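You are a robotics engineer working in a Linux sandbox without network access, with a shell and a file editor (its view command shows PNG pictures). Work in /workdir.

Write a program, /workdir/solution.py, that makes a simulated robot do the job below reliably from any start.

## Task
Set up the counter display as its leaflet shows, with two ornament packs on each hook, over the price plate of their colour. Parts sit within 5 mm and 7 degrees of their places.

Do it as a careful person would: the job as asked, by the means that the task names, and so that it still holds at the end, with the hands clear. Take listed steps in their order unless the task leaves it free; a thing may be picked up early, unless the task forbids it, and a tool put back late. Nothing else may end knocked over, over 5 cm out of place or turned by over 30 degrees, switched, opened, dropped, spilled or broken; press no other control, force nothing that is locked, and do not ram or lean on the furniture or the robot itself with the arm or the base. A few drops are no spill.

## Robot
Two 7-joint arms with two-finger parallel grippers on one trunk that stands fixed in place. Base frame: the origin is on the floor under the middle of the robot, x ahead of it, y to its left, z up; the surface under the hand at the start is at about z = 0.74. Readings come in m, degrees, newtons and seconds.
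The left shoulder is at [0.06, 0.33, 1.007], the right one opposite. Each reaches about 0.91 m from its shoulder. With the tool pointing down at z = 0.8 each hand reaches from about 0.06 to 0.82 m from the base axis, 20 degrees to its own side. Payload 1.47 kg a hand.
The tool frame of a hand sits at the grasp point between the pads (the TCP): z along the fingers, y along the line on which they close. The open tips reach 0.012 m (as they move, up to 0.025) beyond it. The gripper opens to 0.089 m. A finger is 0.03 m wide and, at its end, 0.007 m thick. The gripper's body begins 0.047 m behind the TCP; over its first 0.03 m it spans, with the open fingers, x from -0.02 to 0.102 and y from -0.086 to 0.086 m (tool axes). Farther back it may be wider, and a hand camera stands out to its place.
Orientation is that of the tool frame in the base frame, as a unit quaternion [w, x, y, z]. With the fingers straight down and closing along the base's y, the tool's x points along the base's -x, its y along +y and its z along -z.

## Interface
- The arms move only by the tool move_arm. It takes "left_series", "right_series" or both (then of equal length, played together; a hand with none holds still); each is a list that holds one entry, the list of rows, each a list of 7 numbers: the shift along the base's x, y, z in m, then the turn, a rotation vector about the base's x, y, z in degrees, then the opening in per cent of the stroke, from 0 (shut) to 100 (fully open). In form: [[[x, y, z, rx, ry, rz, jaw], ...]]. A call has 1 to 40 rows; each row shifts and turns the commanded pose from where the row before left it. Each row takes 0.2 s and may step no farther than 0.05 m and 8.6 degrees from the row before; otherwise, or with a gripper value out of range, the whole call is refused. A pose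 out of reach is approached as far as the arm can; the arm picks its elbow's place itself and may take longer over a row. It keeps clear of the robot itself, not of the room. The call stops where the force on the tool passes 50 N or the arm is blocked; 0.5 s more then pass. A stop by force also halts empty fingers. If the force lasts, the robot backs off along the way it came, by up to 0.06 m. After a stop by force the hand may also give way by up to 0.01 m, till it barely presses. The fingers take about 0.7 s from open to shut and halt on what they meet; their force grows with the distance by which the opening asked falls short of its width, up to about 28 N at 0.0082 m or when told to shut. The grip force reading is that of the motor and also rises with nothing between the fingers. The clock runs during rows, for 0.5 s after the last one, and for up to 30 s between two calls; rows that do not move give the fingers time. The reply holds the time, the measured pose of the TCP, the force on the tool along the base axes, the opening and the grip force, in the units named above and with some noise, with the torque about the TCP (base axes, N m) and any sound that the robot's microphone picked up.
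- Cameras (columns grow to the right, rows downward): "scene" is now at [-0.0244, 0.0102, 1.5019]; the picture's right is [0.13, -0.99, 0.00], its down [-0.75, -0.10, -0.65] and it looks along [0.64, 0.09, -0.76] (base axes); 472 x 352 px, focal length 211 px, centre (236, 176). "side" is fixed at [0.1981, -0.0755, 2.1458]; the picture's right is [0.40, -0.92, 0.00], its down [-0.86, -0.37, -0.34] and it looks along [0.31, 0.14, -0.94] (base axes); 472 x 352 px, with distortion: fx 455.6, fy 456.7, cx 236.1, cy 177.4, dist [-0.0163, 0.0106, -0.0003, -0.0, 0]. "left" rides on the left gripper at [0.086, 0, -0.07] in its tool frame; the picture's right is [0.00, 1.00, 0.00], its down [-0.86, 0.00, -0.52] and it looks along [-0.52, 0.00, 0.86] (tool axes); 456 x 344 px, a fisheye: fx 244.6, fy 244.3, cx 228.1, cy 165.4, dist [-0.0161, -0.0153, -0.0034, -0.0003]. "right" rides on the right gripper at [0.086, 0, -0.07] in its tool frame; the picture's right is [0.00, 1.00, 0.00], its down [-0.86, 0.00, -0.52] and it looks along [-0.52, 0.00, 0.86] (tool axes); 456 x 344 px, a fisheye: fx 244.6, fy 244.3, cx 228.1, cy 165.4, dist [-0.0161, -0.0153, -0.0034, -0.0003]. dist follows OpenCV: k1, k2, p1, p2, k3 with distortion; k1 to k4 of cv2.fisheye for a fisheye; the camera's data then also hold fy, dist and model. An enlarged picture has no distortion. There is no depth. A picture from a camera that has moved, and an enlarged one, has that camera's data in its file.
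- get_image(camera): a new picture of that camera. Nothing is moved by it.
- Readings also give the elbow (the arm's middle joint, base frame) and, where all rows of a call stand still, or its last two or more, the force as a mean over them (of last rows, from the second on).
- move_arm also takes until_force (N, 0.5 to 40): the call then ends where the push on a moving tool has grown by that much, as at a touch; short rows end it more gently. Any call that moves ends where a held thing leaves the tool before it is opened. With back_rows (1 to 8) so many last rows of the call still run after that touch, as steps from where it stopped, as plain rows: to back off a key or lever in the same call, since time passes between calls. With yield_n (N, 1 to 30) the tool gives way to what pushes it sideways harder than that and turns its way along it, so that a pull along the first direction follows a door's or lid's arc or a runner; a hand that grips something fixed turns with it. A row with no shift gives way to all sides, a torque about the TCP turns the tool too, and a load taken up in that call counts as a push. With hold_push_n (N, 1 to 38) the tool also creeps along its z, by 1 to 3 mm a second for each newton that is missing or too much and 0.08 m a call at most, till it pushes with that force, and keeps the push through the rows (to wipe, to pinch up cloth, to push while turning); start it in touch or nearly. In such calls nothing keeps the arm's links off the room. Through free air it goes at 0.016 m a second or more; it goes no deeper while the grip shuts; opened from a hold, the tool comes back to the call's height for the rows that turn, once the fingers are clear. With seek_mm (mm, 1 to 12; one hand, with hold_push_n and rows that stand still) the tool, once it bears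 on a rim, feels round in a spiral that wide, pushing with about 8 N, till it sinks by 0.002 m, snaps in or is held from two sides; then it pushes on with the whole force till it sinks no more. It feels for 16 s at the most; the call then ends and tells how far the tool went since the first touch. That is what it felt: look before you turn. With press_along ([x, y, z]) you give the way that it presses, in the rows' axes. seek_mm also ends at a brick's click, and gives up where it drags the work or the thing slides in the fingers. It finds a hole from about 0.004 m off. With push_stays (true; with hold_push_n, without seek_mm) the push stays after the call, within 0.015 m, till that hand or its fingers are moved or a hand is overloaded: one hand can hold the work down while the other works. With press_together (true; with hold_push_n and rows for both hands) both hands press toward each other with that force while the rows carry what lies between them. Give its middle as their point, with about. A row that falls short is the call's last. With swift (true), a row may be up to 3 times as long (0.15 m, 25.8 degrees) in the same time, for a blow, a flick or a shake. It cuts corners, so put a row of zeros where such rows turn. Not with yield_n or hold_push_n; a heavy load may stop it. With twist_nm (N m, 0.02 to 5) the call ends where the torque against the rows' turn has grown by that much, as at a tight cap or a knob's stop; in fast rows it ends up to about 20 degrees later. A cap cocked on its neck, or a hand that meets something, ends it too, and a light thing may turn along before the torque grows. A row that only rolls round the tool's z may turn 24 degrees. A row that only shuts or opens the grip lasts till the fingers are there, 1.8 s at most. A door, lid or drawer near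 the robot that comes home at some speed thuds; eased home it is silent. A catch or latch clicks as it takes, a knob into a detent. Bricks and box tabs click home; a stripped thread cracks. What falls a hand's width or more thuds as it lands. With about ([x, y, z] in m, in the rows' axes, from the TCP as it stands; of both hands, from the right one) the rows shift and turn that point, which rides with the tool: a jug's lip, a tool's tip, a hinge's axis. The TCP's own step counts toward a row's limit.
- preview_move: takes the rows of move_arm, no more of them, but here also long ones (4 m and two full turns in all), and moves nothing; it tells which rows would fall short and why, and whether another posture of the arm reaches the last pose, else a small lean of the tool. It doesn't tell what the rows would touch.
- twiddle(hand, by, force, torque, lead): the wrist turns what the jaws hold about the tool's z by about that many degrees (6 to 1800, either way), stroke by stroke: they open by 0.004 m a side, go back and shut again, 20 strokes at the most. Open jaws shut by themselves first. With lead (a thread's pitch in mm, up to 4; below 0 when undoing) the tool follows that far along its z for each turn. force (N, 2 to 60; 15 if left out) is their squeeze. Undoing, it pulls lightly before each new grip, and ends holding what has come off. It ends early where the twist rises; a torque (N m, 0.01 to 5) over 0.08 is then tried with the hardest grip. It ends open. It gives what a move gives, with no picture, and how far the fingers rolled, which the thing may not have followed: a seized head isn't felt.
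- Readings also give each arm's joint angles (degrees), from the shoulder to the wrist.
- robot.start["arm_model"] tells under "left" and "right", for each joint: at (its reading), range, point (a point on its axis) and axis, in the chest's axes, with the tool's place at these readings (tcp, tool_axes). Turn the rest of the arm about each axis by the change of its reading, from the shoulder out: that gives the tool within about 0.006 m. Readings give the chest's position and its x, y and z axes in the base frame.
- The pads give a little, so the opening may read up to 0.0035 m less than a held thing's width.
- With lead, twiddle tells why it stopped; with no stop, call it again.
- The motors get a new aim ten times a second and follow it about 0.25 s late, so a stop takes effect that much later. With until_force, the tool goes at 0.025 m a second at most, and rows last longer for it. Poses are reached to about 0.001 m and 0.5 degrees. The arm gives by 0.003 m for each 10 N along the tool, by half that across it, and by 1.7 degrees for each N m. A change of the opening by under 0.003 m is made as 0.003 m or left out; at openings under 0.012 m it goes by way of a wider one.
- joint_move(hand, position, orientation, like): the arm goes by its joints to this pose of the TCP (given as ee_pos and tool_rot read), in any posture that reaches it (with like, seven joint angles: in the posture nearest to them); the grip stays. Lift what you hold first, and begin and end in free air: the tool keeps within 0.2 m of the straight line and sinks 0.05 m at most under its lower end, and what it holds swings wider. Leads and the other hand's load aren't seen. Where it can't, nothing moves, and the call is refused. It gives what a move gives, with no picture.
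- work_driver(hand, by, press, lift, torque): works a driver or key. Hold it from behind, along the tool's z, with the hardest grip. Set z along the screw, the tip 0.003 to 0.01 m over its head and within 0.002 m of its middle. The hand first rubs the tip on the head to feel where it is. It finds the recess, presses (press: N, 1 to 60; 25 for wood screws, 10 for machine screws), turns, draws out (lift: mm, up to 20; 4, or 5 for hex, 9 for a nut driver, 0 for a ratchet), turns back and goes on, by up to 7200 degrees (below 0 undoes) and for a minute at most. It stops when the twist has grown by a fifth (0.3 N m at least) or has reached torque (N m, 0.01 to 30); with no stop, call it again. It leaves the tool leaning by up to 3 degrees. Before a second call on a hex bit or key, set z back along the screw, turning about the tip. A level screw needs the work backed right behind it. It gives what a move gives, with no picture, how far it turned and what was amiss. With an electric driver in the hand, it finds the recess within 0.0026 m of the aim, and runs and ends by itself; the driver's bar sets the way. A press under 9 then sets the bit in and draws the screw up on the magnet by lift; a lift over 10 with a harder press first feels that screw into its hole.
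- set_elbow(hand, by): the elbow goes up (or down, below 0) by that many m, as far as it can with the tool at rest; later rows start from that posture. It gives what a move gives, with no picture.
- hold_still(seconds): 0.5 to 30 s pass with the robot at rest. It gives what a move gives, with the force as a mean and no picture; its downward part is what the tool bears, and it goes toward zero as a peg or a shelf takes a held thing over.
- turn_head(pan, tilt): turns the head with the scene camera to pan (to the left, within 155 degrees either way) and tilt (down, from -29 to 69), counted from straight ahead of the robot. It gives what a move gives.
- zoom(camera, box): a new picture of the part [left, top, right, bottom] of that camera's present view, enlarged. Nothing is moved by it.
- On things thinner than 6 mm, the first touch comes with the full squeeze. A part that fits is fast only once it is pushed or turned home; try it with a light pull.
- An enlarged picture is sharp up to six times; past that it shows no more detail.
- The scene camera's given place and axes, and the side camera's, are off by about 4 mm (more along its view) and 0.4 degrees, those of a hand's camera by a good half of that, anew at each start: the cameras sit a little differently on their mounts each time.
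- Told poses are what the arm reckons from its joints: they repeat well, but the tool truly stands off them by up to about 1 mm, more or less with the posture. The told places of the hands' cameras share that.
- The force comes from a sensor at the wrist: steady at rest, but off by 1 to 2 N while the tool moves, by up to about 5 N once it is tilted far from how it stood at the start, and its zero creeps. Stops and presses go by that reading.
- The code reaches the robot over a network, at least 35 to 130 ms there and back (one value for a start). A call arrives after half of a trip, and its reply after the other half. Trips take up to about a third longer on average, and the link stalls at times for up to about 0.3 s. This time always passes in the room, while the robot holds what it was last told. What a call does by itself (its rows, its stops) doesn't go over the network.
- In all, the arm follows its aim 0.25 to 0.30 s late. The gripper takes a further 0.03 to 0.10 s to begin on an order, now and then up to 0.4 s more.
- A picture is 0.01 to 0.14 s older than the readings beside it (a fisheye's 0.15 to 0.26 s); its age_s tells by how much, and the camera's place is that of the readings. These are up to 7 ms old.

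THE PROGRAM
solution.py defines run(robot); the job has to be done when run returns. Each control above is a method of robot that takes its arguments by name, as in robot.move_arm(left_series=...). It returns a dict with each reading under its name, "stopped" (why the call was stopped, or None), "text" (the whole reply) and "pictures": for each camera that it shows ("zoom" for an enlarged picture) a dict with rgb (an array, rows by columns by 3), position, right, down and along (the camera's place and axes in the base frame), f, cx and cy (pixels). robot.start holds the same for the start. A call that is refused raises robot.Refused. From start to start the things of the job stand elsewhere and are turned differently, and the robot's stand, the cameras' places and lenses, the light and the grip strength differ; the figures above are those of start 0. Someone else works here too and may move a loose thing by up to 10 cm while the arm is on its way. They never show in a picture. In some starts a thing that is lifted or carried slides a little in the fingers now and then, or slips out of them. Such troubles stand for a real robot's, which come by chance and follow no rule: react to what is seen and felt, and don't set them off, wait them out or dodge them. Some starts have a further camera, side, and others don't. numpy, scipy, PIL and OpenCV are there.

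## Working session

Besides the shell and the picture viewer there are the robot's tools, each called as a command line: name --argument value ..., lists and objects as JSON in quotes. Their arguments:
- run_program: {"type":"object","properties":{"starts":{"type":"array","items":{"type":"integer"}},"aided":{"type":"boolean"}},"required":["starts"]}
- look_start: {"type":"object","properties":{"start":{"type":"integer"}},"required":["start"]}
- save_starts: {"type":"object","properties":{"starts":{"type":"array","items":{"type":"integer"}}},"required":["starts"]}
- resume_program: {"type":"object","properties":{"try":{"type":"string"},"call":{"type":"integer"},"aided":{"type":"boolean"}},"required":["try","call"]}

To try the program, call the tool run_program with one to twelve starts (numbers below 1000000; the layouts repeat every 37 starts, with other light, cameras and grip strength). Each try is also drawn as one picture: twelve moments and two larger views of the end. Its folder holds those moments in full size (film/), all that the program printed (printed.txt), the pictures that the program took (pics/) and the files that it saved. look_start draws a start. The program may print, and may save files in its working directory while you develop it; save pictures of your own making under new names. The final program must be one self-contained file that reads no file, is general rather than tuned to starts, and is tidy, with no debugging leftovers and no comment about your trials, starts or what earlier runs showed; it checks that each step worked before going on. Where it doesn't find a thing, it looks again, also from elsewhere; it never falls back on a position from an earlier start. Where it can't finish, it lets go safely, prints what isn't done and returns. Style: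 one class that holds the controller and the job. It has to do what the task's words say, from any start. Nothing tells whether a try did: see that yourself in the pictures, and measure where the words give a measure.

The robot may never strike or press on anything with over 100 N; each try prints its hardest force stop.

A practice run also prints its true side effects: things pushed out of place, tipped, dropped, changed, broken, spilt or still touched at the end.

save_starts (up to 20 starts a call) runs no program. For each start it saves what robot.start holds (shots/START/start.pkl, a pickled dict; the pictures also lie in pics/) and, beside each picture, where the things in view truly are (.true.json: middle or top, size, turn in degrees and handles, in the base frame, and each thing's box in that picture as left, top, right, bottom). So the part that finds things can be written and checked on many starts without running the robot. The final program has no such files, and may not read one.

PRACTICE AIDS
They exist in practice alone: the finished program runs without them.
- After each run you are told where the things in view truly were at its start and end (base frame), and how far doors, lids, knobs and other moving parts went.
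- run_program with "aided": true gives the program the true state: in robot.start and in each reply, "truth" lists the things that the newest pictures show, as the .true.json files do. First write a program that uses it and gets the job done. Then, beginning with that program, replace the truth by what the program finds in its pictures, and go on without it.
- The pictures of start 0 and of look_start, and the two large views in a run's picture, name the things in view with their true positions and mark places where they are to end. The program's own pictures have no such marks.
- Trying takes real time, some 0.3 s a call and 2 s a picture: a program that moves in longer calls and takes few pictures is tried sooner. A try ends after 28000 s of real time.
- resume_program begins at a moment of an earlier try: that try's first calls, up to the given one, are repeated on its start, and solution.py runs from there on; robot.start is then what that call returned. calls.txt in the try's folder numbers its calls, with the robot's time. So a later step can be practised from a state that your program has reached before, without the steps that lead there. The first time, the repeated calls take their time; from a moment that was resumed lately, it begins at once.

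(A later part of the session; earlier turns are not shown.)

```bash
cd /workdir/dev; cat p1.py
```

```text
"""Sets up the counter display as its leaflet shows.

Lengths are in millimetres and angles in degrees, except in the calls to the
robot. Poses are 4 x 4 matrices in the base frame. A part's own frame has its
origin in the middle of its foot, x along its width, y to its back and z up.
"""
from collections import Counter
from itertools import product
from types import SimpleNamespace

import cv2
import numpy as np
from scipy.sparse.csgraph import dijkstra
from scipy.spatial.transform import Rotation


# ------------------------------------------------------------------ geometry

def shift(x=0.0, y=0.0, z=0.0):
    pose = np.zeros(np.broadcast(x, y, z).shape + (4, 4)) + np.eye(4)
    pose[..., 0, 3], pose[..., 1, 3], pose[..., 2, 3] = x, y, z
    return pose


def turn(axis, degrees):
    i, j = {"x": (1, 2), "y": (2, 0), "z": (0, 1)}[axis]
    angle = np.radians(degrees)
    pose = np.zeros(np.shape(angle) + (4, 4)) + np.eye(4)
    pose[..., i, i] = pose[..., j, j] = np.cos(angle)
    pose[..., j, i], pose[..., i, j] = np.sin(angle), -np.sin(angle)
    return pose


def twist(six):
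    """The pose of a shift followed by a rotation vector."""
    pose = shift(*six[:3])
    pose[:3, :3] = Rotation.from_rotvec(six[3:], degrees=True).as_matrix()
    return pose


def difference(start, end):
    """The shift and the rotation vector, in base axes, from one pose to another."""
    rotation = Rotation.from_matrix(end[:3, :3] @ start[:3, :3].T)
    return np.r_[end[:3, 3] - start[:3, 3], rotation.as_rotvec(degrees=True)]


def apply(pose, points):
    return np.asarray(points, float) @ pose[:3, :3].T + pose[:3, 3]


def dot(a, b):
    return (a * b).sum(-1)


def norm(vectors):
    return np.sqrt(dot(vectors, vectors))


def unit(vectors):
    return vectors / (norm(vectors)[..., None] + 1e-12)


def grid(*axes):
    return np.stack(np.meshgrid(*axes, indexing="ij"), -1).reshape(-1, len(axes)).astype(float)


def around(limit, step):
    return np.arange(-int(limit / step), int(limit / step) + 1) * step


inverse = np.linalg.inv
CUBE, UP, SHRINK = grid(*[(0, 1)] * 3) > 0, np.array([0.0, 0, 1]), np.array([[1], [-1]])


# -------------------------------------------------------------------- shapes

def block(x, y, z):
    """A box as its low and high corner; a single number is a width about zero."""
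    return np.sort([(-a / 2, a / 2) if np.isscalar(a) else a for a in (x, y, z)], axis=1).T


def tube(x, y, outer, inner, z):
    walls = [block(outer, (s * inner / 2, s * outer / 2), z) for s in (-1, 1)]
    walls += [block((s * inner / 2, s * outer / 2), inner, z) for s in (-1, 1)]
    return [wall + (x, y, 0) for wall in walls]


def comb(length, gap, y, z):
    """What is left of a strip that has a gap at each of the display's three columns."""
    ends = [-length / 2] + [x + s * gap / 2 for x in COLUMNS.values() for s in (-1, 1)] + [length / 2]
    return [block(ends[i:i + 2], y, z) for i in range(0, 8, 2)]


def corners(boxes):
    boxes = np.asarray(boxes)
    return np.where(CUBE, boxes[:, 1:], boxes[:, :1]).reshape(-1, 3)


def inside(boxes, points):
    return ((points[:, None] > boxes[:, 0]) & (points[:, None] < boxes[:, 1])).all(2).any(1)


def skin(boxes, step):
    """Points on the faces of boxes."""
    faces = []
    for low, high in boxes:
        ticks = [np.linspace(a, b, int((b - a) / step) + 2) for a, b in zip(low, high)]
        faces += [grid(*[t[[0, -1]] if k == axis else t for k, t in enumerate(ticks)]) for axis in range(3)]
    return np.unique(np.vstack(faces), axis=0)


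def thin(points, cell):
    """One of the points from each cube of a size."""
    return points[np.unique(np.floor(points / cell) @ (1, 4096, 4096 ** 2), return_index=True)[1]]


def gaps(boxes, points, moves, limit):
    """The least distance, up to a limit, between points and boxes, for each of some shifts of the boxes."""
    least = np.full(len(moves), float(limit))
    low, high = boxes[:, 0] + moves.min(0) - limit, boxes[:, 1] + moves.max(0) + limit
    points = points[((points > low.min(0)) & (points < high.max(0))).all(1)]
    for box, near in zip(boxes, ((points > low[:, None]) & (points < high[:, None])).all(2)):
        if near.any():
            local = points[near] - moves[:, None]
            least = np.minimum(least, norm(np.maximum(box[0] - local, local - box[1]).clip(0)).min(1))
    return least


def shape(boxes, rod=(), hole=None, step=1.5):
    """A solid with samples of its edges (place, direction, radius, weight) and of its surface."""
    boxes, edges = np.array(boxes, float), []
    for (low, high), axis in product(boxes, range(3)):
        count = max(1, int((high - low)[axis] / step))
        ticks = list(zip(low, high))
        ticks[axis] = low[axis] + (np.arange(count) + 0.5) / count * (high - low)[axis]
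        points, axes = grid(*ticks), np.roll(np.eye(3), -axis, 0)
        filled = sum(inside(boxes, points + 0.05 * (a * axes[1] + b * axes[2])).astype(int)
                     for a, b in product((-1, 1), repeat=2))
        edges += [np.r_[point, axes[0], 0] for point in points[filled == 1]]
    for a, b in zip(np.array(rod), np.array(rod)[1:]):
        points = np.linspace(a, b, int(norm(b - a) / step))
        edges += [np.r_[point, unit(b - a), s * ROD_RADIUS] for point in points for s in (-1, 1)]
    if hole:
        height, radius, depth = hole
        edges += [[radius * np.cos(a), y, height + radius * np.sin(a), -np.sin(a), 0, np.cos(a), 0]
                  for a in np.radians(np.arange(0, 360, 12)) for y in (-depth, depth)]
    edges = np.array(edges)
    heading = abs(edges[:, 3:6]).argmax(1)
    weights = np.bincount(heading)[heading] ** -0.5  # the few short edges tell as much as the long ones
    order = np.argsort(np.random.default_rng(0).exponential(size=len(edges)) / weights)
    edges = np.c_[edges, weights / weights.mean()][order]
    faces = skin(boxes, 4 * step)
    bulk = np.array([*boxes, *(np.sort([a, b], 0) + [[-ROD_RADIUS], [ROD_RADIUS]] for a, b in zip(rod, rod[1:]))])
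    return SimpleNamespace(boxes=boxes, bulk=bulk, edges=edges, faces=faces,
                           cloud=thin(np.vstack([edges[:, :3], faces]), 3),
                           middle=(faces.min(0) + faces.max(0)) / 2, radius=norm(np.ptp(edges[:, :3], axis=0)) / 2)


TABLE = 740.0
COLUMNS = {"blue": -75.0, "red": 0.0, "green": 75.0}  # as the leaflet shows them, seen from the front
SOCKET, RAIL = (127.5, 40.0), -55.0
FLOOR, SOCKET_TOP, RAIL_TOP = 12.0, 46.0, 19.0
SLOT_FLOOR, NOTCH_FLOOR, CLIP_CEILING = 130.5, 18.0, 16.6
ROD, ROD_RADIUS = [(0, -6.2, 1.5), (0, -66, 1.5), (0, -73, 7.5)], 1.6
HOLE, HOLE_RADIUS = 64.0, 6.6
DEPTHS = {"upright": 34.0, "bar": 19.5, "hook": 20.6, "plate": 7.0}  # how deep each part goes into its seat
ENTERED = {"upright": 30.0, "bar": 14.0, "hook": 13.0, "plate": 4.5}  # so near to home, it is past the mouth
# How widely to feel for the mouth: along the part's x and y, and about its z.
FUMBLE = {"upright": (0.35, 0.35, 0.2), "bar": (0.4, 0.35, 0.07), "hook": (0.7, 0.4, 0.3), "plate": (0.5, 0.4, 0.15)}
PROBES = 10
PACK_DEPTHS = (29.0, 51.0)
PLACES = ([("upright", side) for side in (-1, 1)] + [("bar", 0)]
          + [(kind, colour) for kind in ("hook", "plate") for colour in COLUMNS]
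          + [("pack", (colour, row)) for row in (0, 1) for colour in COLUMNS])
# Where each part meets what bears it, and how far round that to look.
JOINS = {"upright": ([(0, 0, 0)], 22), "bar": ([(-128, 0, 0), (128, 0, 0)], 22), "hook": ([(0, 0, 0)], 24),
         "plate": ([(0, 0, 0)], 28), "pack": ([(0, 0, HOLE)], 70)}
# The height about which each part rocks in its place, and how far it may shift and turn there.
PLAY = {"base": (0, (1, 1, 0.1, 0.02, 0.02, 0.2)), "upright": (17, (0.5, 0.5, 0.2, 0.8, 0.8, 1.5)),
        "bar": (10, (0.8, 1.5, 0.2, 1.5, 0.05, 0.5)), "hook": (CLIP_CEILING, (2, 1.5, 0.8, 4, 2, 3)),
        "plate": (0, (1, 1, 0.5, 5, 1, 1.5)), "pack": (HOLE + HOLE_RADIUS, (2, 3, 2, 4, 4, 8))}
MOUNT_PLAY = ((2, 2, 2.5, 0.25, 0.25, 0.25), (4, 4, 6, 0.4, 0.4, 0.4))  # of a hand's camera, and of the head's
RACK_FLOOR, REST_FLOOR = 5.0, 4.0
LEAFLET_LEAN, LEAFLET_DEPTH = 30.0, 172.0

SHAPES = {
    "base": shape([block(290, 130, (0, FLOOR))]
                  + tube(-SOCKET[0], SOCKET[1], 29, 20.6, (FLOOR, SOCKET_TOP))
                  + tube(SOCKET[0], SOCKET[1], 29, 20.6, (FLOOR, SOCKET_TOP))
                  + [block(220, (RAIL + s * 2.4, RAIL + s * 6), (FLOOR, RAIL_TOP)) for s in (-1, 1)]
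                  + comb(220, 47.1, (RAIL - 2.4, RAIL + 2.4), (FLOOR, RAIL_TOP)), step=2),
    "upright": shape([block(20, 20, (0, SLOT_FLOOR)), block((-10, -5), 6.5, (SLOT_FLOOR, 150))]
                     + [block(20, (s * 3.25, s * 10), (SLOT_FLOOR, 150)) for s in (-1, 1)]),
    "bar": shape([block(265, 6, (0, NOTCH_FLOOR))] + comb(263, 19.2, 6, (NOTCH_FLOOR, 22))),
    "hook": shape([block(16, 12.5, (CLIP_CEILING, 30))]
                  + [block(16, (s * 3.35, s * 6.25), (0, CLIP_CEILING)) for s in (-1, 1)], rod=ROD, step=1),
    "plate": shape([block(46, 4, (0, 30))], step=1),
    "pack": shape([block(44, 18, (0, 50)), block(32, 1.7, (50, 76))], hole=(HOLE, HOLE_RADIUS, 0.86)),
    "rack": shape([block(120, (-140, 25), (0, 13.3))]
                  + tube(-35, 0, 34, 23.2, (13.3, 25)) + tube(35, 0, 34, 23.2, (13.3, 25)), step=2),
    "rest": shape([block(180, 40, (0, REST_FLOOR))]
                  + [block((a * 70, a * 90), (b * 4.3, b * 20), (REST_FLOOR, 11))
                     for a, b in product((-1, 1), repeat=2)], step=2),
    "leaflet": shape([block(420, (0, 1), (0, 297))], step=3),
}
REVERSIBLE = ("bar", "plate", "pack", "rest")
# The attitudes in which things rest, where upright is not the only one.
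ATTITUDES = {"leaflet": [turn("x", -LEAFLET_LEAN)], "upright": turn("x", (0, 90)), "bar": turn("x", (0, 90)),
             "plate": [*turn("x", (0, 90)), turn("y", 90)], "pack": [*turn("x", (0, 90)), turn("y", 90)],
             "hook": [np.eye(4), *turn("x", (4.7, 4.7, -90, -120, 17.5)) @ turn("y", (90, -90, 0, 0, 180))]}
MARKS = {"upright": SLOT_FLOOR - 1, "bar": NOTCH_FLOOR - 1}  # above this height, edges tell which way a part faces
PRINT = grid(around(11, 0.5), (-2.1, 2.1), np.arange(23, 28, 0.5))  # the name along the top of a price plate
SWAY = ROD[-1] + grid((-4.5, 4.5), (-3, 10), (-6, 0))  # where the play of the display can bring the tip of a hook
INVENTORY = ([("base", "white", 1), ("rack", "wood", 1), ("rest", "wood", 1)]
             + [("pack", colour, 2) for colour in COLUMNS] + [("upright", "pale", 2)]
             + [("plate", colour, 1) for colour in COLUMNS] + [("hook", "dark", 3), ("bar", None, 1)])
CREDIBLE, SURE = 0.55, 0.7  # the share of its outline that a thing has to show where it is expected, and elsewhere
AREA, CELL = np.array([(150, 1050), (-620, 680)]), 5


# --------------------------------------------------------------------- robot

SIDES, OTHER = {"left": 1, "right": -1}, {"left": "right", "right": "left"}
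UPPER_ARM, FOREARM, WRIST = np.array([[52.5, 0, 293], [-77.5, 0, 342.5], [-76, 0, 246.8]])
PARKED = np.array([-53.0, -20, 2, 118, 1, 82, -111])
JOINT_WEIGHTS = (1, 1, 1, 1, 0.6, 0.6, 0.3)
STROKE = 88.8
# Ways to hold each part: the axis on which the fingers close, the width there, where the pads go, and a cost.
GRIPS = {
    "upright": [(axis, 20, (0, 0, z), cost) for axis in (0, 1) for z, cost in ((125, 0), (95, 0.5))],
    "bar": [(axis, width, (x, 0, 11), abs(x) / 40) for axis, width in ((1, 6), (2, 22)) for x in (0, -37, 37, -95, 95)],
    "hook": [(1, 12.5, (0, 0, 20), 0), (0, 16, (0, 0, 26), 0)],
    "plate": [(0, 46, (0, y, 20), abs(y) / 9) for y in (0, -18, 18)] + [(1, 4, (x, 0, 20), abs(x) / 40) for x in (0, -12, 12)],
    "pack": [(0, 44, (0, 0, 38), 0), (1, 18, (0, 0, 32), 1)],
}
PAD_SHIFTS = grid((0, -5, 5, -10, 10), [0], (0, -3, -6, -9, -12, -16))
STANDOFF, LIFT, HOVER, FREE = 70.0, 30.0, 7.0, 36.0
PICK_SLACK, LEAST_SLACK, PLACE_SLACK = 7.0, 3.0, 4.0
DESCENT = np.outer((15, 0), UP)  # the way down onto the work top
TRIES = 16  # steps that may be spent on one place of the display


def tip_depth(opening):
    """How far the fingertips reach beyond the tool's centre."""
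    return np.sqrt(55 ** 2 - (opening / 2 - 9) ** 2) - 29.9


def hand_boxes(opening):
    half, tip = opening / 2, tip_depth(opening)
    finger = [(32, (half, half + 7.5), (tip - 10, tip)),
              (32, (half, half + 14), (tip - 38, tip - 10)),
              (30, (half, half + 19), (tip - 50, tip - 38)),
              (30, (0, half + 27), (tip - 75, tip - 50)),
              (24, (0, 57 + 0.36 * opening), (-80, tip - 62))]
    boxes = [block(x, (s * y[0], s * y[1]), z) for x, y, z in finger for s in (-1, 1)]
    body = [block(40, 104, (-70, -45)), block(56, 104, (-90, -70)), block(76, 104, (-150, -90)),
            block((-60, -30), 32, (-119, -81)), block(90, 90, (-200, -150))]
    camera = [block((74, 108), 28, (-98, -61)), block((30, 85), 14, (-125, -85))]
    return np.array(boxes + body + camera)


LINK_BOXES = [np.array([block((-65, 115), 180, (-50, 355))]),
              np.array([block((-125, 55), 160, (-55, 130)), block((-125, -30), 150, (130, 390))]),
              np.array([block((-122, 45), 140, (-48, 60))])]
TRUNK = np.array([block((-300, 140), 480, (0, 1000)), block((-300, 70), 200, (1000, 1650))])


def make(kind, colour, pose, place=None):
    return SimpleNamespace(kind=kind, colour=colour, shape=SHAPES[kind], pose=pose, place=place, strayed=False)


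def resting(kind):
    """The poses in which a kind of thing rests over the origin, the usual one first."""
    form = SHAPES[kind]
    return [shift(*-apply(attitude, form.boxes[0].mean(0))[:2], -apply(attitude, corners(form.bulk))[:, 2].min())
            @ attitude for attitude in ATTITUDES.get(kind, [np.eye(4)])]


def middle_of(thing):
    return apply(thing.pose, thing.shape.middle)


def edges_of(*things):
    """The places and directions of the edge samples of some things, the most telling first."""
    rows = [np.c_[apply(thing.pose, thing.shape.edges[:, :3]), thing.shape.edges[:, 3:6] @ thing.pose[:3, :3].T,
                  np.linspace(0, 1, len(thing.shape.edges))] for thing in things]
    rows = np.vstack(rows)
    return rows[rows[:, 6].argsort(), :6]


def extent_of(*things):
    return np.vstack([apply(thing.pose, corners(thing.shape.bulk)) for thing in things])


class Setback(Exception):
    """A step did not work; the job can go on after another look."""


class DisplayBuilder:
    def __init__(self, robot):
        self.robot, self.reading = robot, robot.start
        self.things, self.clutter = [], np.zeros((0, 3))
        self.last_seen, self.false_leads = {}, []
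        self.wary = True  # whether to leave the hooks their room to sway, and the fingers ample slack
        self.shoulders = {hand: 1000 * (np.array(robot.start["arm_model"][hand]["point"][1])
                                        + robot.start["chest position"]) for hand in SIDES}
        self.mounts = {camera: np.eye(4) for camera in ("scene", *SIDES)}
        self.lenses = {camera: self.picture(camera, robot.start["pictures"][camera]) for camera in self.mounts}
        self.eyes = {hand: inverse(self.tool(hand)) @ self.lenses[hand].pose for hand in SIDES}
        self.limits = np.array(robot.start["arm_model"]["left"]["range"]).T
        self.aims = {hand: self.tool(hand) for hand in SIDES}
        self.jaws = {hand: self.opening(hand) for hand in SIDES}
        self.loads = {hand: None for hand in SIDES}
        self.grip_tables = {kind: self.grip_table(kind) for kind in GRIPS}
        self.chance = np.random.default_rng(0)

    # -------------------------------------------------------------- readings

    def tool(self, hand):
        pose = shift(*1000 * np.array(self.reading[hand + "_ee_pos"]))
        pose[:3, :3] = Rotation.from_quat(np.roll(self.reading[hand + "_tool_rot"], -1)).as_matrix()
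        return pose

    def joints(self, hand):
        return np.array(self.reading[hand + "_joint angles"], float)

    def opening(self, hand):
        return 1000 * self.reading[hand + "_opening"]

    def links(self, hand, joints):
        """The frames of the upper arm, the forearm, the wrist and the tool."""
        q, side = np.moveaxis(joints, -1, 0), SIDES[hand]
        upper = shift(*self.shoulders[hand]) @ turn("z", -side * q[0]) @ turn("y", q[1]) @ turn("z", -side * q[2])
        fore = upper @ shift(*UPPER_ARM) @ turn("y", q[3])
        wrist = fore @ shift(*FOREARM) @ turn("z", -side * q[4]) @ turn("y", q[5])
        return upper, fore, wrist, wrist @ shift(*WRIST) @ turn("z", 180 - side * q[6])

    def arm_solids(self, hand):
        """An arm as (pose, boxes) pairs."""
        frames = (*self.links(hand, self.joints(hand))[:3], self.tool(hand))
        return list(zip(frames, LINK_BOXES + [hand_boxes(self.opening(hand))]))

    def all(self, kind, colour=None):
        return [thing for thing in self.things if thing.kind == kind and colour in (None, thing.colour)]
```

```bash
cd /workdir/dev; cat p2.py
```

```text
    # -------------------------------------------------------------- pictures

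    def picture(self, camera, data):
        pose = shift(*1000 * np.array(data["position"]))
        pose[:3, :3] = Rotation.from_matrix(np.c_[data["right"], data["down"], data["along"]]).as_matrix()
        arms = [(frame, boxes[:-3] if hand == camera else boxes) for hand in SIDES
                for frame, boxes in self.arm_solids(hand)[3 if hand == camera else 0:]]
        return SimpleNamespace(camera=camera, pose=pose, f=data["f"], centre=np.array([data["cx"], data["cy"]]),
                               size=np.array(data["rgb"].shape[1::-1]), maps={}, arms=arms,
                               fisheye=data["dist"] if data.get("model") == "fisheye" else None,
                               image=cv2.GaussianBlur(data["rgb"].astype(np.float32), (0, 0), 0.7))

    def viewpoint(self, picture):
        return picture.pose @ self.mounts[picture.camera]

    def lens(self, camera, tool=None):
        """A camera's plain view from where it is, or would be with the tool at a pose."""
        if camera in SIDES:
            self.lenses[camera].pose = (self.tool(camera) if tool is None else tool) @ self.eyes[camera]
        return self.lenses[camera]

    def project(self, picture, points):
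        local = apply(inverse(self.viewpoint(picture)), points)
        if picture.fisheye is None:
            return picture.centre + picture.f * local[..., :2] / np.maximum(local[..., 2:], 1)
        angle = np.arctan2(norm(local[..., :2]), local[..., 2]).clip(0, 1.2)
        angle = angle * np.polyval([*picture.fisheye[::-1], 1], angle ** 2)
        return picture.centre + picture.f * angle[..., None] * unit(local[..., :2])

    @staticmethod
    def in_frame(picture, pixels, border=4):
        return ((pixels > border) & (pixels < picture.size - border)).all(-1)

    def sample(self, picture, layer, points):
        """The values of a picture-sized array at the places where points show."""
        pixels = self.project(picture, points).clip(0, picture.size - 1).astype(int)
        return layer[pixels[..., 1], pixels[..., 0]]

    def photograph(self, camera, points, margin=0.0):
        """An enlarged picture of some points with a margin round them; None if they are out of view."""
        lens = self.lens(camera)
        pixels = self.project(lens, points)
        pad = margin * lens.f / norm(points - lens.pose[:3, 3]).min()
        low, high = (pixels.min(0) - pad).clip(0, lens.size), (pixels.max(0) + pad).clip(0, lens.size)
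        if (high - low).min() < 8:
            return None
        half = np.minimum(np.maximum(high - low, lens.size / 6) if camera == "scene"
                          else max(*(high - low), lens.size[0] / 6), lens.size) / 2
        middle = ((low + high) / 2).clip(half, lens.size - half)
        box = np.r_[middle - half, middle + half].tolist()
        return self.picture(camera, self.robot.zoom(camera=camera, box=box)["pictures"]["zoom"])

    def mosaic(self, camera, low, high, tiles):
        """A wide, sharp picture put together from enlarged ones, between two slopes of the line of sight."""
        view = self.viewpoint(self.lens(camera))

        def tile(low, high):
            return self.photograph(camera, apply(view, 500 * grid(*np.linspace(low, high, 3).T, [1])))

        def spread(picture):
            scale = whole.f / picture.f
            warp = np.c_[scale * np.eye(2), whole.centre - 0.5 - scale * (picture.centre - 0.5)]
            return cv2.warpAffine(picture.image, warp, tuple(map(int, whole.size)), flags=cv2.INTER_CUBIC,
                                  borderMode=cv2.BORDER_REPLICATE)

        coarse = tile(low, high)
        whole, cell = SimpleNamespace(**vars(coarse)), (high - low) / tiles
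        whole.f = 450 / cell[0]
        width, height = np.rint(cell * whole.f).astype(int)
        whole.centre, whole.size = -low * whole.f, np.multiply((width, height), tiles)
        whole.image = spread(coarse)
        for column, row in product(*map(range, tiles)):
            area = np.s_[row * height:(row + 1) * height, column * width:(column + 1) * width]
            part = spread(tile(low + cell * (column, row), low + cell * (column + 1, row + 1)))[area]
            exposure = cv2.GaussianBlur(whole.image[area], (0, 0), 30) / (cv2.GaussianBlur(part, (0, 0), 30) + 0.1)
            whole.image[area] = (part * exposure).clip(0, 255)
        return whole

    def panorama(self):
        """The whole work top, as the scene camera shows it."""
        self.note(self.robot.turn_head(pan=3, tilt=48))
        lens = self.lenses["scene"] = self.picture("scene", self.robot.get_image(camera="scene")["pictures"]["scene"])
        rim = [(x, s * y, z) for x, y, z in ((190, 440, TABLE), (450, 590, TABLE), (950, 590, 1020)) for s in (-1, 1)]
        slopes = (self.project(lens, rim).clip(0, lens.size) - lens.centre) / lens.f
        return self.mosaic("scene", slopes.min(0), slopes.max(0), (3, 3))

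    def colours(self, picture):
        """Brightness, redness and blueness as logarithms, against the grey of the work top."""
        if "colours" not in picture.maps:
            logs = np.log(cv2.GaussianBlur(picture.image, (0, 0), 0.8).clip(0) + 4)
            layers = np.dstack([logs[..., 1], logs[..., 0] - logs[..., 1], logs[..., 2] - logs[..., 1]])
            top = grid(np.arange(430, 760, 6), np.arange(-330, 480, 6), [TABLE])
            top = top[self.in_frame(picture, self.project(picture, top))]
            values = self.sample(picture, layers, top) if len(top) > 3000 else layers[::6, ::6].reshape(-1, 3)
            grey = values[norm(values[:, 1:]) < 0.25]
            picture.maps["colours"] = layers - np.median(grey if len(grey) else values, axis=0)
        return np.moveaxis(picture.maps["colours"], 2, 0)

    def tint(self, picture, name):
        """Where a picture has a colour."""
        light, red, blue = self.colours(picture)
        neutral = np.hypot(red, blue) < 0.16
        return {"red": (red > 0.4) & (blue > -0.3),
                "green": (red < -0.17) & (blue < -0.06),
                "blue": (blue - red > 0.2) & (blue > 0.03),
                "wood": (red > 0.08) & (red < 0.5) & (blue < -0.28),
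                "dark": neutral & (light < -0.36),
                "pale": neutral & (light > -0.25),
                "white": neutral & (light > 0.12),
                None: neutral}[name]

    # ------------------------------------------------------- matching shapes

    @staticmethod
    def hidden(points, eyes, solids):
        """Which points cannot be seen from an eye, or each from its own, past some solids."""
        result = np.zeros(len(points), bool)
        for pose, boxes in solids:
            view = inverse(pose)
            local = apply(view, points)
            rays = apply(view, eyes) - local
            rays[abs(rays) < 1e-9] = 1e-9
            todo = np.flatnonzero(~result)
            for group in (np.array([[boxes[:, 0].min(0), boxes[:, 1].max(0)]]), boxes):
                cuts = (group + [[0.03], [-0.03]] - local[todo, None, None]) / rays[todo, None, None]
                enter, leave = cuts.min(2).max(2), cuts.max(2).min(2)
                todo = todo[((leave > np.maximum(enter, 1e-3)) & (enter < 1)).any(1)]
            result[todo] = True
        return result

    def screens(self, picture, but=()):
        """The solids that may stand before something in a picture."""
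        solids = [(thing.pose, thing.shape.boxes) for thing in self.things if not any(thing is x for x in but)]
        return solids + picture.arms

    def outline(self, picture, form, pose, screens, count=None):
        """The visible edge samples of a shape: their places, pixels, normals in the picture, and weights."""
        eye, edges = self.viewpoint(picture)[:3, 3], form.edges[:count]
        points, directions = apply(pose, edges[:, :3]), edges[:, 3:6] @ pose[:3, :3].T
        points += edges[:, 6:7] * unit(np.cross(directions, points - eye))
        pixels = self.project(picture, points)
        seen = np.flatnonzero(self.in_frame(picture, pixels))
        seen = seen[~self.hidden(points[seen], eye, [(pose, form.boxes), *screens])]
        along = unit(self.project(picture, points[seen] + directions[seen]) - pixels[seen])
        return points[seen], pixels[seen], along[:, ::-1] * (-1, 1), edges[seen, 7]

    @staticmethod
    def edge_maps(picture, scale):
        """How well each pixel of the scaled picture suits an edge, in per cent, for eight directions of its normal."""
        if scale not in picture.maps:
            image = cv2.resize(picture.image, None, fx=scale, fy=scale, interpolation=cv2.INTER_AREA)
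            image = 25 * np.sqrt(image.clip(0) + 10)
            dx, dy = cv2.Sobel(image, -1, 1, 0) / 8, cv2.Sobel(image, -1, 0, 1) / 8
            even, odd = (dx * dx - dy * dy).mean(2), (2 * dx * dy).mean(2)
            power = np.hypot(even, odd) + 1e-6
            strength = power / (power + max(25 * np.median(power), 6))
            maps = []
            for angle in np.arange(8) * np.pi / 4:
                layer = strength * ((even * np.cos(angle) + odd * np.sin(angle)) / power).clip(0) ** 2
                layer = cv2.GaussianBlur(cv2.dilate(layer.astype(np.float32), np.ones((3, 3))), (0, 0), 0.8)
                maps.append(np.pad(100 * (layer - 0.7 * cv2.blur(layer, (21, 21))), 1).round().astype(np.int8))
            picture.maps[scale] = np.array(maps)
        return picture.maps[scale]

    def busy(self, picture, level, width):
        """Where a picture has an edge nearby."""
        edges = self.edge_maps(picture, 1).max(0)[1:-1, 1:-1] > level
        return cv2.dilate(edges.astype(np.uint8), np.ones((width, width))) > 0

    def sweep(self, pictures, form, turns, spots, step, screens, samples=260):
        """How well the edges of a shape match, for each orientation at each of some nearby spots."""
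        middle = spots.mean(0)
        total, count = np.zeros((len(turns), len(spots))), np.full((len(turns), 1), 8.0)
        for picture, solids in zip(pictures, screens):
            view = inverse(self.viewpoint(picture))
            distance = norm(apply(view, middle + turns[0, :3, 3]))
            scale = 2 ** min(0, round(2 * np.log2(3.5 * distance / (step * picture.f))) / 2)
            maps, offsets = self.edge_maps(picture, scale), ((spots - middle) @ view[:3, :3].T).astype(np.float32)
            for k, orientation in enumerate(turns):
                points, _, normals, _ = self.outline(picture, form, shift(*middle) @ orientation, solids, samples)
                channels = np.rint(np.arctan2(normals[:, 1], normals[:, 0]) * 8 / np.pi).astype(int) % 8
                local = apply(view, points).astype(np.float32)
                zoom = scale * picture.f / (local[:, 2] + offsets[:, 2:])
                u, v = (((local[:, i] + offsets[:, i, None]) * zoom + scale * picture.centre[i] + 1)
                        .clip(0, maps.shape[2 - i] - 1).astype(int) for i in (0, 1))
                total[k] += maps[channels, v, u].sum(1)
                count[k] += len(points)
        return total / count / 100

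    def best_shift(self, picture, pixels, normals, weights, reach):
        """The shift in a picture, within a reach in pixels, that lays a whole outline best on edges."""
        scale = 2 ** min(0, round(2 * np.log2(12 / reach)) / 2)
        maps, shifts = self.edge_maps(picture, scale), grid(*[around(reach * scale + 1, 1)] * 2)
        channels = np.rint(np.arctan2(normals[:, 1], normals[:, 0]) * 8 / np.pi).astype(int) % 8
        u, v = ((pixels * scale + 1 + shifts[:, None]).clip(0, np.array(maps.shape[:0:-1]) - 1).astype(int)).T
        scores = weights @ maps[channels[:, None], v, u] * (1 - 0.1 * (norm(shifts) / reach / scale) ** 2)
        lead = (scores - scores.max()) / weights.sum()
        near = (norm(shifts - shifts[scores.argmax()]) < 2.5) * np.exp(0.4 * lead)
        return near @ shifts / near.sum() / scale

    @staticmethod
    def nearest_edges(picture, pixels, normals, reach):
        """The offset, along each normal, and the strength of the best edge within reach."""
        if "noise" not in picture.maps:
            picture.maps["noise"] = np.median(norm(picture.image[:, 2:] - picture.image[:, :-2]))
        steps = np.arange(-np.ceil(reach) - 1.5, np.ceil(reach) + 1.6, 0.5)
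        lines = pixels[:, None] - 0.5 + steps[:, None] * normals[:, None]
        profile = sum(cv2.remap(picture.image, (lines + k * normals[:, None, ::-1] * (-1, 1)).astype(np.float32),
                                None, cv2.INTER_LINEAR, borderMode=cv2.BORDER_REPLICATE) for k in (-1.5, 0, 1.5)) / 3
        slope = norm(profile[:, 3:] - profile[:, :-3])
        before, here, after = slope[:, :-2], slope[:, 1:-1], slope[:, 2:]
        offsets = steps[2:-3] + 0.25
        merit = ((here >= before) & (here > after)) * np.sqrt(here) * np.exp(-1.2 * (offsets / reach) ** 2)
        best = np.arange(len(pixels)), merit.argmax(1)
        bend = np.minimum(before[best] - 2 * here[best] + after[best], -1e-6)
        offset = offsets[best[1]] + (0.25 * (before[best] - after[best]) / bend).clip(-0.5, 0.5)
        return offset, (merit[best] > 0) * here[best] / (picture.maps["noise"] + 1)

    def fit(self, pictures, members, reach, mounts=(), play=0.7):
        """Pull things onto the edges in some pictures; returns the share of each outline that is found.

        A member is a thing, a frame, and how far it may shift along and turn about that frame's axes.
        """
        things, starts = [member[0] for member in members], [member[0].pose for member in members]
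        told = [picture.pose for picture in pictures]
        wobble = (play, play, play, 0.1, 0.1, 0.1)
        stands = [len(members) + [np.allclose(pose, other) for other in told].index(True) for pose in told]
        spreads = 1e-3 + np.array([member[2] for member in members] + [wobble] * len(pictures)
                                  + [MOUNT_PLAY[camera == "scene"] for camera in mounts])
        state = np.zeros_like(spreads)
        for k, camera in enumerate(mounts):
            state[k - len(mounts)] = difference(np.eye(4), self.mounts[camera])

        def effect(frame, points, gradients):
            levers = np.radians(np.cross(points - frame[:3, 3], gradients))
            return np.c_[gradients @ frame[:3, :3], levers @ frame[:3, :3]]

        for stage, window in enumerate((reach, reach / 2, min(reach / 3, 1.5), 0.8, 0.6, 0.5)):
            rows, errors, weights, found = [], [], [], np.zeros((len(members), 2))
            for (j, picture), (i, (thing, frame, _)) in product(zip(stands, pictures), enumerate(members)):
                camera = self.viewpoint(picture)
                screens = self.screens(picture, [thing])
                points, pixels, normals, worth = self.outline(picture, thing.shape, thing.pose, screens)
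                if len(points) < 5:
                    continue
                local = apply(inverse(camera), points)
< truncated lines 247-298 >
...h, step), around(reach, step), [0])
        scores = self.sweep(pictures, thing.shape, turns, spots, step, [self.screens(p, [thing]) for p in pictures])
        k, m = np.unravel_index(scores.argmax(), scores.shape)
        thing.pose = shift(*spots[m]) @ turns[k]

    def merit(self, pictures, thing, share):
        """How credible a fitted thing is, from its outline and its colour."""
        form, tinted = thing.shape, []
        points = apply(thing.pose, form.faces)
        inner = apply(thing.pose, form.faces - np.sign(form.faces - form.boxes[0].mean(0)))
        for picture in pictures:
            seen = self.in_frame(picture, self.project(picture, points))
            seen &= ~self.hidden(points, self.viewpoint(picture)[:3, 3],
                                 self.screens(picture, [thing]) + [(thing.pose, form.boxes)])
            tinted += list(self.sample(picture, self.tint(picture, thing.colour), inner[seen]))
        thing.why = (round(share, 2), round(sum(tinted) / (len(tinted) + 1), 2), round(thing.seen, 2))
        return share * min(1, sum(tinted) / (len(tinted) + 1) / 0.3) * min(1, thing.seen / 0.6)

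    def showing(self, pictures, thing):
        """Those of some pictures that have a thing in their frame."""
        points = apply(thing.pose, thing.shape.edges[:60, :3])
        return [picture for picture in pictures if self.in_frame(picture, self.project(picture, points)).mean() > 0.3]

    def recognise(self, pictures, thing, reach, swing=None):
        """Match a thing near its pose, on what it rests on; tells what share of its outline shows."""
        pictures, thing.seen = self.showing(pictures, thing), 0
        if not pictures:
            return 0.0
        self.settle(pictures, thing, reach, 2.0, swing)
        return self.fit(pictures, [self.on_top(thing)], 3)[0]

    # ---------------------------------------------------------------- survey

    def support(self, kind, spots, standing):
        """The height of what a thing would rest on at some spots."""
        heights = np.full(len(spots), TABLE)
        for thing in self.things:
            if thing.kind in ("base", "rack", "rest") and kind not in ("base", "rack", "rest", "leaflet"):
                low, high = thing.shape.boxes[0]
                x, y = apply(inverse(thing.pose), spots)[:, :2].T
                heights[(x > low[0]) & (x < high[0]) & (y > low[1]) & (y < high[1])] = TABLE + high[2]
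                if standing and thing.kind == "rack" and kind == "upright":
                    heights[np.hypot(abs(x) - 35, y) < 6] = TABLE + RACK_FLOOR
                if standing and thing.kind == "rack" and kind == "plate":
                    heights[(abs(x) < 7) & (y > low[1]) & (y < -25)] = TABLE + RACK_FLOOR
        return heights

    def matches(self, picture, kind, colour, attitude, area):
        """For each likely spot in an area: the best score and pose of a thing that rests there in some attitude."""
        form, standing = SHAPES[kind], attitude[2, 2] > 0.5
        body = apply(attitude, corners(form.boxes[:1]))
        radius, top = np.ptp(body, axis=0)[:2].min() / 2, body[:, 2].max()
        step = float(np.clip(round(form.radius / 15), 3, 5))
        yaws = np.arange(0, 180 if kind in REVERSIBLE and standing else 360, min(10, 85 * step / form.radius))
        turns = turn("z", yaws[abs(yaws - 270) < 35] if kind == "leaflet" else yaws) @ attitude
        spots = grid(np.arange(*AREA[0], step), np.arange(*AREA[1], step), [TABLE])
        spots = spots[area(spots) & self.in_frame(picture, self.project(picture, spots))]
        spots[:, 2] = self.support(kind, spots, standing)
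        tint, probes = self.tint(picture, colour), grid(around(0.6, 0.6) * radius, around(0.6, 0.6) * radius, (0.3 * top, 0.65 * top, top))
        spots = spots[np.mean([self.sample(picture, tint, spots + probe) for probe in probes], 0) > 0.3]
        if radius < 12:
            busy = self.busy(picture, 30, 7)
            spots = spots[np.any([self.sample(picture, busy, spots + probe) for probe in probes[2::3]], 0)]
        blinds = [(other.pose, other.shape.boxes) for other in self.things if other.kind in ("base", "leaflet")]
        spots = spots[~self.hidden(spots + (0, 0, 0.6 * top), self.viewpoint(picture)[:3, 3], blinds)]
        if not len(spots):
            return []
        peaks = []
        cells = np.unique(spots[:, :2] // (norm(spots - picture.pose[:3, 3]).mean() / 6), axis=0, return_inverse=True)[1]
        for cell in range(cells.max() + 1):
            group = spots[cells.ravel() == cell]
            scores = self.sweep([picture], form, turns, group, step, [()])
            peaks += zip(scores.max(0), shift(*group.T) @ turns[scores.argmax(0)], group)
        return peaks

    def overlaps(self, picture, thing):
        """Whether a thing would take the room of another one, or is only a ghost of its like."""
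        core = apply(thing.pose, grid(*np.linspace(*thing.shape.boxes[0], 7)[1:-1].T))
        eye = self.viewpoint(picture)[:3, 3]
        others = [other for other in self.things if other is not thing]
        alike = [(other.pose, other.shape.boxes) for other in others if other.colour == thing.colour and other.kind in GRIPS]
        return (any(inside(other.shape.boxes, apply(inverse(other.pose), core)).mean() > 0.3 for other in others)
                or (core[:, 2] < TABLE - 2).mean() > 0.3 or self.hidden(2 * core - eye, eye, alike).mean() > 0.5)

    def orient(self, pictures, thing, flips=(0,)):
        """Of the ways round that give a part much the same outline, take the one that some pictures show."""
        middle, form = shift(*thing.shape.middle), thing.shape
        rolls = turn("z", (0, 90, 180, 270) if thing.kind == "upright" else [0])
        poses = (thing.pose @ middle @ turn("y", flips)[:, None] @ rolls @ inverse(middle)).reshape(-1, 4, 4)
        scores = np.zeros(len(poses))
        for picture in self.showing(pictures, thing):
            screens = self.screens(picture, [thing])
            if thing.kind in MARKS:
                marks = SimpleNamespace(boxes=form.boxes, edges=form.edges[form.edges[:, 2] > MARKS[thing.kind]])
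                scores += self.sweep([picture], marks, poses, grid(*[around(2.4, 0.8)] * 3), 0.8, [screens]).max(1)
            elif thing.kind == "plate":
                for k, pose in enumerate(poses):
                    points = apply(pose, PRINT)
                    seen = ~self.hidden(points, self.viewpoint(picture)[:3, 3], [(pose, form.boxes), *screens])
                    if seen.mean() > 0.2:
                        scores[k] += self.sample(picture, self.colours(picture)[0], points[seen]).std()
        thing.pose = poses[scores.argmax()]

    def suggest(self, source, pictures, kind, colour, attitude, area, count):
        """The best few matches, with their merits in all pictures, that one picture suggests within an area."""
        candidates, taken = [], np.full((1, 3), np.inf)
        for _, pose, spot in sorted(self.matches(source, kind, colour, attitude, area), key=lambda peak: -peak[0])[:1500]:
            thing = make(kind, colour, pose)
            if len(candidates) < count and norm(taken - spot).min() > 11 and not self.overlaps(source, thing):
                taken = np.vstack([taken, spot])
                candidates.append((self.merit(pictures, thing, self.recognise(pictures, thing, 8)), thing))
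        return sorted(candidates, key=lambda candidate: -candidate[0])

    def find(self, source, pictures, kind, colour, count, area):
        """Add up to so many things of a kind that stand within an area."""
        for merit, thing in self.suggest(source, pictures, kind, colour, resting(kind)[0], area, 2 + 3 * count):
            if count and merit > (SURE if kind in GRIPS else CREDIBLE) and not self.overlaps(source, thing):
                self.orient(pictures, thing)
                self.things.append(thing)
                count -= 1

    def pin_down(self, pictures, thing):
        """Find a thing near its pose in any attitude, as it may lean on something; tells how credible it is."""
        form, core = thing.shape, shift(*thing.shape.boxes[0].mean(0))
        near = [(other.pose, other.shape.boxes) for other in self.things if other is not thing
                and norm(apply(other.pose, other.shape.cloud) - middle_of(thing)).min() < form.radius + 30]
        turns = np.tile(np.eye(4), (3600, 1, 1))
        turns[:, :3, :3] = Rotation.random(len(turns), self.chance).as_matrix()
        turns[:1200] = turn("z", self.chance.uniform(0, 360, 1200)) @ self.chance.choice(resting(thing.kind), 1200)
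        turns[:, :3, 3] = (thing.pose @ core)[:3, 3]
        poses = turns @ inverse(core)
        for reach, step, keep, spread in ((20, 4, 60, 6), (6, 3, 20, 3), (3, 1.5, 8, 0)):
            moves = grid(*[around(reach, step)] * 3)
            moves = moves[moves[:, 2] + (poses @ core)[:, 2, 3].max() > TABLE]
            scores = self.sweep(pictures, form, poses, moves, step, [near] * len(pictures), 120)
            best = np.argsort(-scores.max(1))[:keep]
            poses = shift(*moves[scores[best].argmax(1)].T) @ poses[best]
            if spread:
                tilts = [twist([0, 0, 0, *angles]) for angles in self.chance.normal(0, spread, (20, 3))]
                poses = (poses[:, None] @ core @ [np.eye(4), *tilts] @ inverse(core)).reshape(-1, 4, 4)
        fits = []
        for thing.pose in poses:
            share = self.fit(pictures, [(thing, shift(*middle_of(thing)), (5, 5, 5, 8, 8, 8))], 3)[0]
            fits.append((self.merit(pictures, thing, share), thing.pose))
        merit, thing.pose = max(fits, key=lambda entry: entry[0])
        return merit

    def lay(self, thing):
        """Set a thing level on its support, if it nearly is."""
        middle, axis = middle_of(thing), thing.pose[:3, abs(thing.pose[2, :3]).argmax()]
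        lean = np.degrees(np.cross(np.sign(axis[2]) * axis, UP))
        if norm(lean) < 3:
            thing.pose = twist([*middle, *lean]) @ shift(*-middle) @ thing.pose
        gap = extent_of(thing)[:, 2].min() - self.support(thing.kind, middle[None], False)[0]
        if abs(gap) < 3:
            thing.pose = shift(z=-gap) @ thing.pose

    def before_wall(self, points):
        """How far points lie before the wall that the leaflet's stand backs onto."""
        leaflet = self.all("leaflet")[0].pose @ turn("x", LEAFLET_LEAN)
        return LEAFLET_DEPTH - (points - leaflet[:3, 3]) @ leaflet[:3, 1]

    def map_top(self, picture):
        """Find the extent of the work top and its bare parts."""
        cells = grid(np.arange(*AREA[0], CELL), np.arange(*AREA[1], CELL), [TABLE])
        light, red, blue = self.colours(picture)
        plain = ~self.busy(picture, 35, 3) & (np.hypot(red, blue) < 0.05) & (light > -0.3) & (light < 0.17)
        bare = self.sample(picture, plain, cells) & (self.before_wall(cells) > 0)
        bare &= self.in_frame(picture, self.project(picture, cells))
        bare = bare.reshape(len(np.arange(*AREA[0], CELL)), -1).astype(np.uint8)
        patches = cv2.morphologyEx(bare, cv2.MORPH_OPEN, np.ones((4, 4)))
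        _, labels, stats, _ = cv2.connectedComponentsWithStats(cv2.dilate(patches, np.ones((5, 21))))
        main = patches * (labels == 1 + stats[1:, cv2.CC_STAT_AREA].argmax())
        self.top = cv2.fillConvexPoly(np.zeros_like(bare), cv2.convexHull(cv2.findNonZero(main)), 1)
        self.bare = cells[(self.top & bare).ravel() > 0]

    def over_top(self, points, margin=0):
        """Which points lie over the work top, within its edge by a margin (beyond it, if below 0)."""
        depth = cv2.distanceTransform(self.top, cv2.DIST_L2, 3) - cv2.distanceTransform(1 - self.top, cv2.DIST_L2, 3)
        i, j = np.rint((points[:, :2] - AREA[:, 0]) / CELL).clip(0, np.array(depth.shape) - 1).astype(int).T
        return depth[i, j] * CELL > margin

    def in_room(self, points, margin=-60):
        return self.over_top(points, margin) & (self.before_wall(points) > 0)

    def map_clutter(self, picture):
        """Take whatever else stands on the work top for an obstacle that fills its whole silhouette."""
        light, red, blue = self.colours(picture)
        cells = grid(np.arange(*AREA[0], 8), np.arange(*AREA[1], 8), [TABLE])
        cells = cells[self.over_top(cells, 8)]
        terms = lambda u, v: np.stack([u ** i * v ** j for i in range(3) for j in range(3 - i)], -1)
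        shading = np.linalg.lstsq(terms(*(self.project(picture, self.bare) / picture.size).T),
                                  self.sample(picture, light, self.bare), rcond=None)[0]
        light = light - terms(*np.meshgrid(*(np.arange(n) / n for n in picture.size))) @ shading
        known = np.zeros(light.shape, np.uint8)
        for pose, boxes in self.screens(picture):
            for box in boxes:
                outline = self.project(picture, apply(pose, corners([box + np.ptp(box, axis=0).min() / 6 * np.array([[-1], [1]])]))).clip(-5000, 5000)
                cv2.fillConvexPoly(known, cv2.convexHull(outline.astype(np.int32)), 1)
        rim = self.project(picture, np.vstack([cells, cells + (0, 0, 40)]))
        region = cv2.fillConvexPoly(np.zeros_like(known), cv2.convexHull(rim.astype(np.int32)), 1)
        strange = ((light > 0.15) | (np.hypot(red, blue) > 0.15)) & ~self.tint(picture, "green")
        strange = strange.astype(np.uint8) & region & (1 - cv2.dilate(known, np.ones((9, 9))))
        strange = cv2.morphologyEx(strange, cv2.MORPH_OPEN, np.ones((7, 7)))
        strange = cv2.morphologyEx(cv2.dilate(strange, np.ones((35, 15)), anchor=(7, 27)), cv2.MORPH_CLOSE, np.ones((21, 21)))
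        blobs = cv2.findContours(strange, cv2.RETR_EXTERNAL, cv2.CHAIN_APPROX_SIMPLE)[0]
        filled = cv2.drawContours(1 - region, [blob for blob in blobs if cv2.contourArea(blob) > 1500], -1, 1, cv2.FILLED)
        self.clutter = np.zeros((0, 3))
        for height in np.arange(10, 300, 10):
            cells = cells[self.sample(picture, filled, cells + (0, 0, height)) > 0]
            self.clutter = np.vstack([self.clutter, cells + (0, 0, height + 10)])
        self.debug = filled

    def missing(self):
        """The kinds and colours of the parts of which not all are known."""
        return [(kind, colour) for kind, colour, count in INVENTORY
                if kind in GRIPS and len(self.all(kind, colour)) < count]

    def search(self, pictures, entries):
        """Look for what is not known of some entries of the inventory, where such things are kept."""
        for (kind, colour, count), source in product(entries, pictures):
            def area(spots):
                racked = self.support(kind, spots, True) == TABLE + RACK_FLOOR
                return self.in_room(spots, 0) & (racked if kind in ("upright", "plate") else True)

            if len(self.all(kind, colour)) < count:
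                self.find(source, pictures, kind, colour, count - len(self.all(kind, colour)), area)
```

```bash
cd /workdir/dev; sed -n 245,300p p2.py
```

```text
                    continue
                local = apply(inverse(camera), points)
                size = np.median(local[:, 2]) / picture.f
                pixel_reach = max(2.0, window / size)
                if stage < 2:
                    offset = normals @ self.best_shift(picture, pixels, normals, worth, pixel_reach)
                    strength = np.full(len(points), 2.0)
                else:
                    offset, strength = self.nearest_edges(picture, pixels, normals, pixel_reach)
                gradients = np.c_[normals, -dot(normals, local[:, :2]) / local[:, 2]] @ camera[:3, :3].T
                row = np.zeros((len(points), *state.shape))
                row[:, i] = effect(frame, points, gradients)
                row[:, j] = -effect(picture.pose, points, gradients)
                if picture.camera in mounts:
                    row[:, mounts.index(picture.camera) - len(mounts)] = row[:, j]
                noise = np.hypot(0.3, 0.7 * size)
                rows.append(row.reshape(len(points), -1) / noise)
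                errors.append(offset * local[:, 2] / picture.f / noise)
                tolerance = np.full(len(points), max(0.5, window / noise / 2))
                weights.append(np.c_[(strength / 3 - 0.3).clip(0, 1) * worth, tolerance])
                found[i] += worth[(strength > 1.8) & (abs(offset) < max(1.0, 0.45 / size))].sum(), worth.sum()
            if not rows:
                break
            rows, errors, (trust, width) = np.vstack(rows), np.concatenate(errors), np.vstack(weights).T
            prior, change = spreads.ravel() ** -2, np.zeros(state.size)
            for _ in range(6):
                weight = trust / (1 + ((errors - rows @ change) / width) ** 2)
                change = np.linalg.solve(rows.T @ (weight[:, None] * rows) + np.diag(prior),
                                         rows.T @ (weight * errors) - prior * state.ravel())
            state += change.reshape(state.shape)
            for (thing, frame, _), start, six in zip(members, starts, state):
                thing.pose = frame @ twist(six) @ inverse(frame) @ start
            for picture, pose, six in zip(pictures, told, state[stands]):
                picture.pose = pose @ twist(six)
            for camera, six in zip(mounts, state[len(members) + len(pictures):]):
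                self.mounts[camera] = twist(six)
        for picture, pose in zip(pictures, told):
            picture.fitted = picture.pose
            picture.pose = pose
        for thing, (good, visible) in zip(things, found):
            thing.seen = visible / len(thing.shape.edges)
        return found[:, 0] / (found[:, 1] + 10)

    @staticmethod
    def on_top(thing, slack=5.0):
        """A thing that is free to slide and turn on what it stands on."""
        return thing, shift(*middle_of(thing)), (slack, slack, 0, 0, 0, slack)

    def settle(self, pictures, thing, reach, step, swing=None):
        """Slide and turn a thing on its support to where its edges match best."""
        pivot = apply(thing.pose, thing.shape.boxes[0].mean(0))
        stride = min(4.0, 57 * step / thing.shape.radius)
        turns = turn("z", around(3 * stride if swing is None else swing, stride)) @ shift(*-pivot) @ thing.pose
        spots = pivot + grid(around(reach, step), around(reach, step), [0])
        scores = self.sweep(pictures, thing.shape, turns, spots, step, [self.screens(p, [thing]) for p in pictures])
        k, m = np.unravel_index(scores.argmax(), scores.shape)
```

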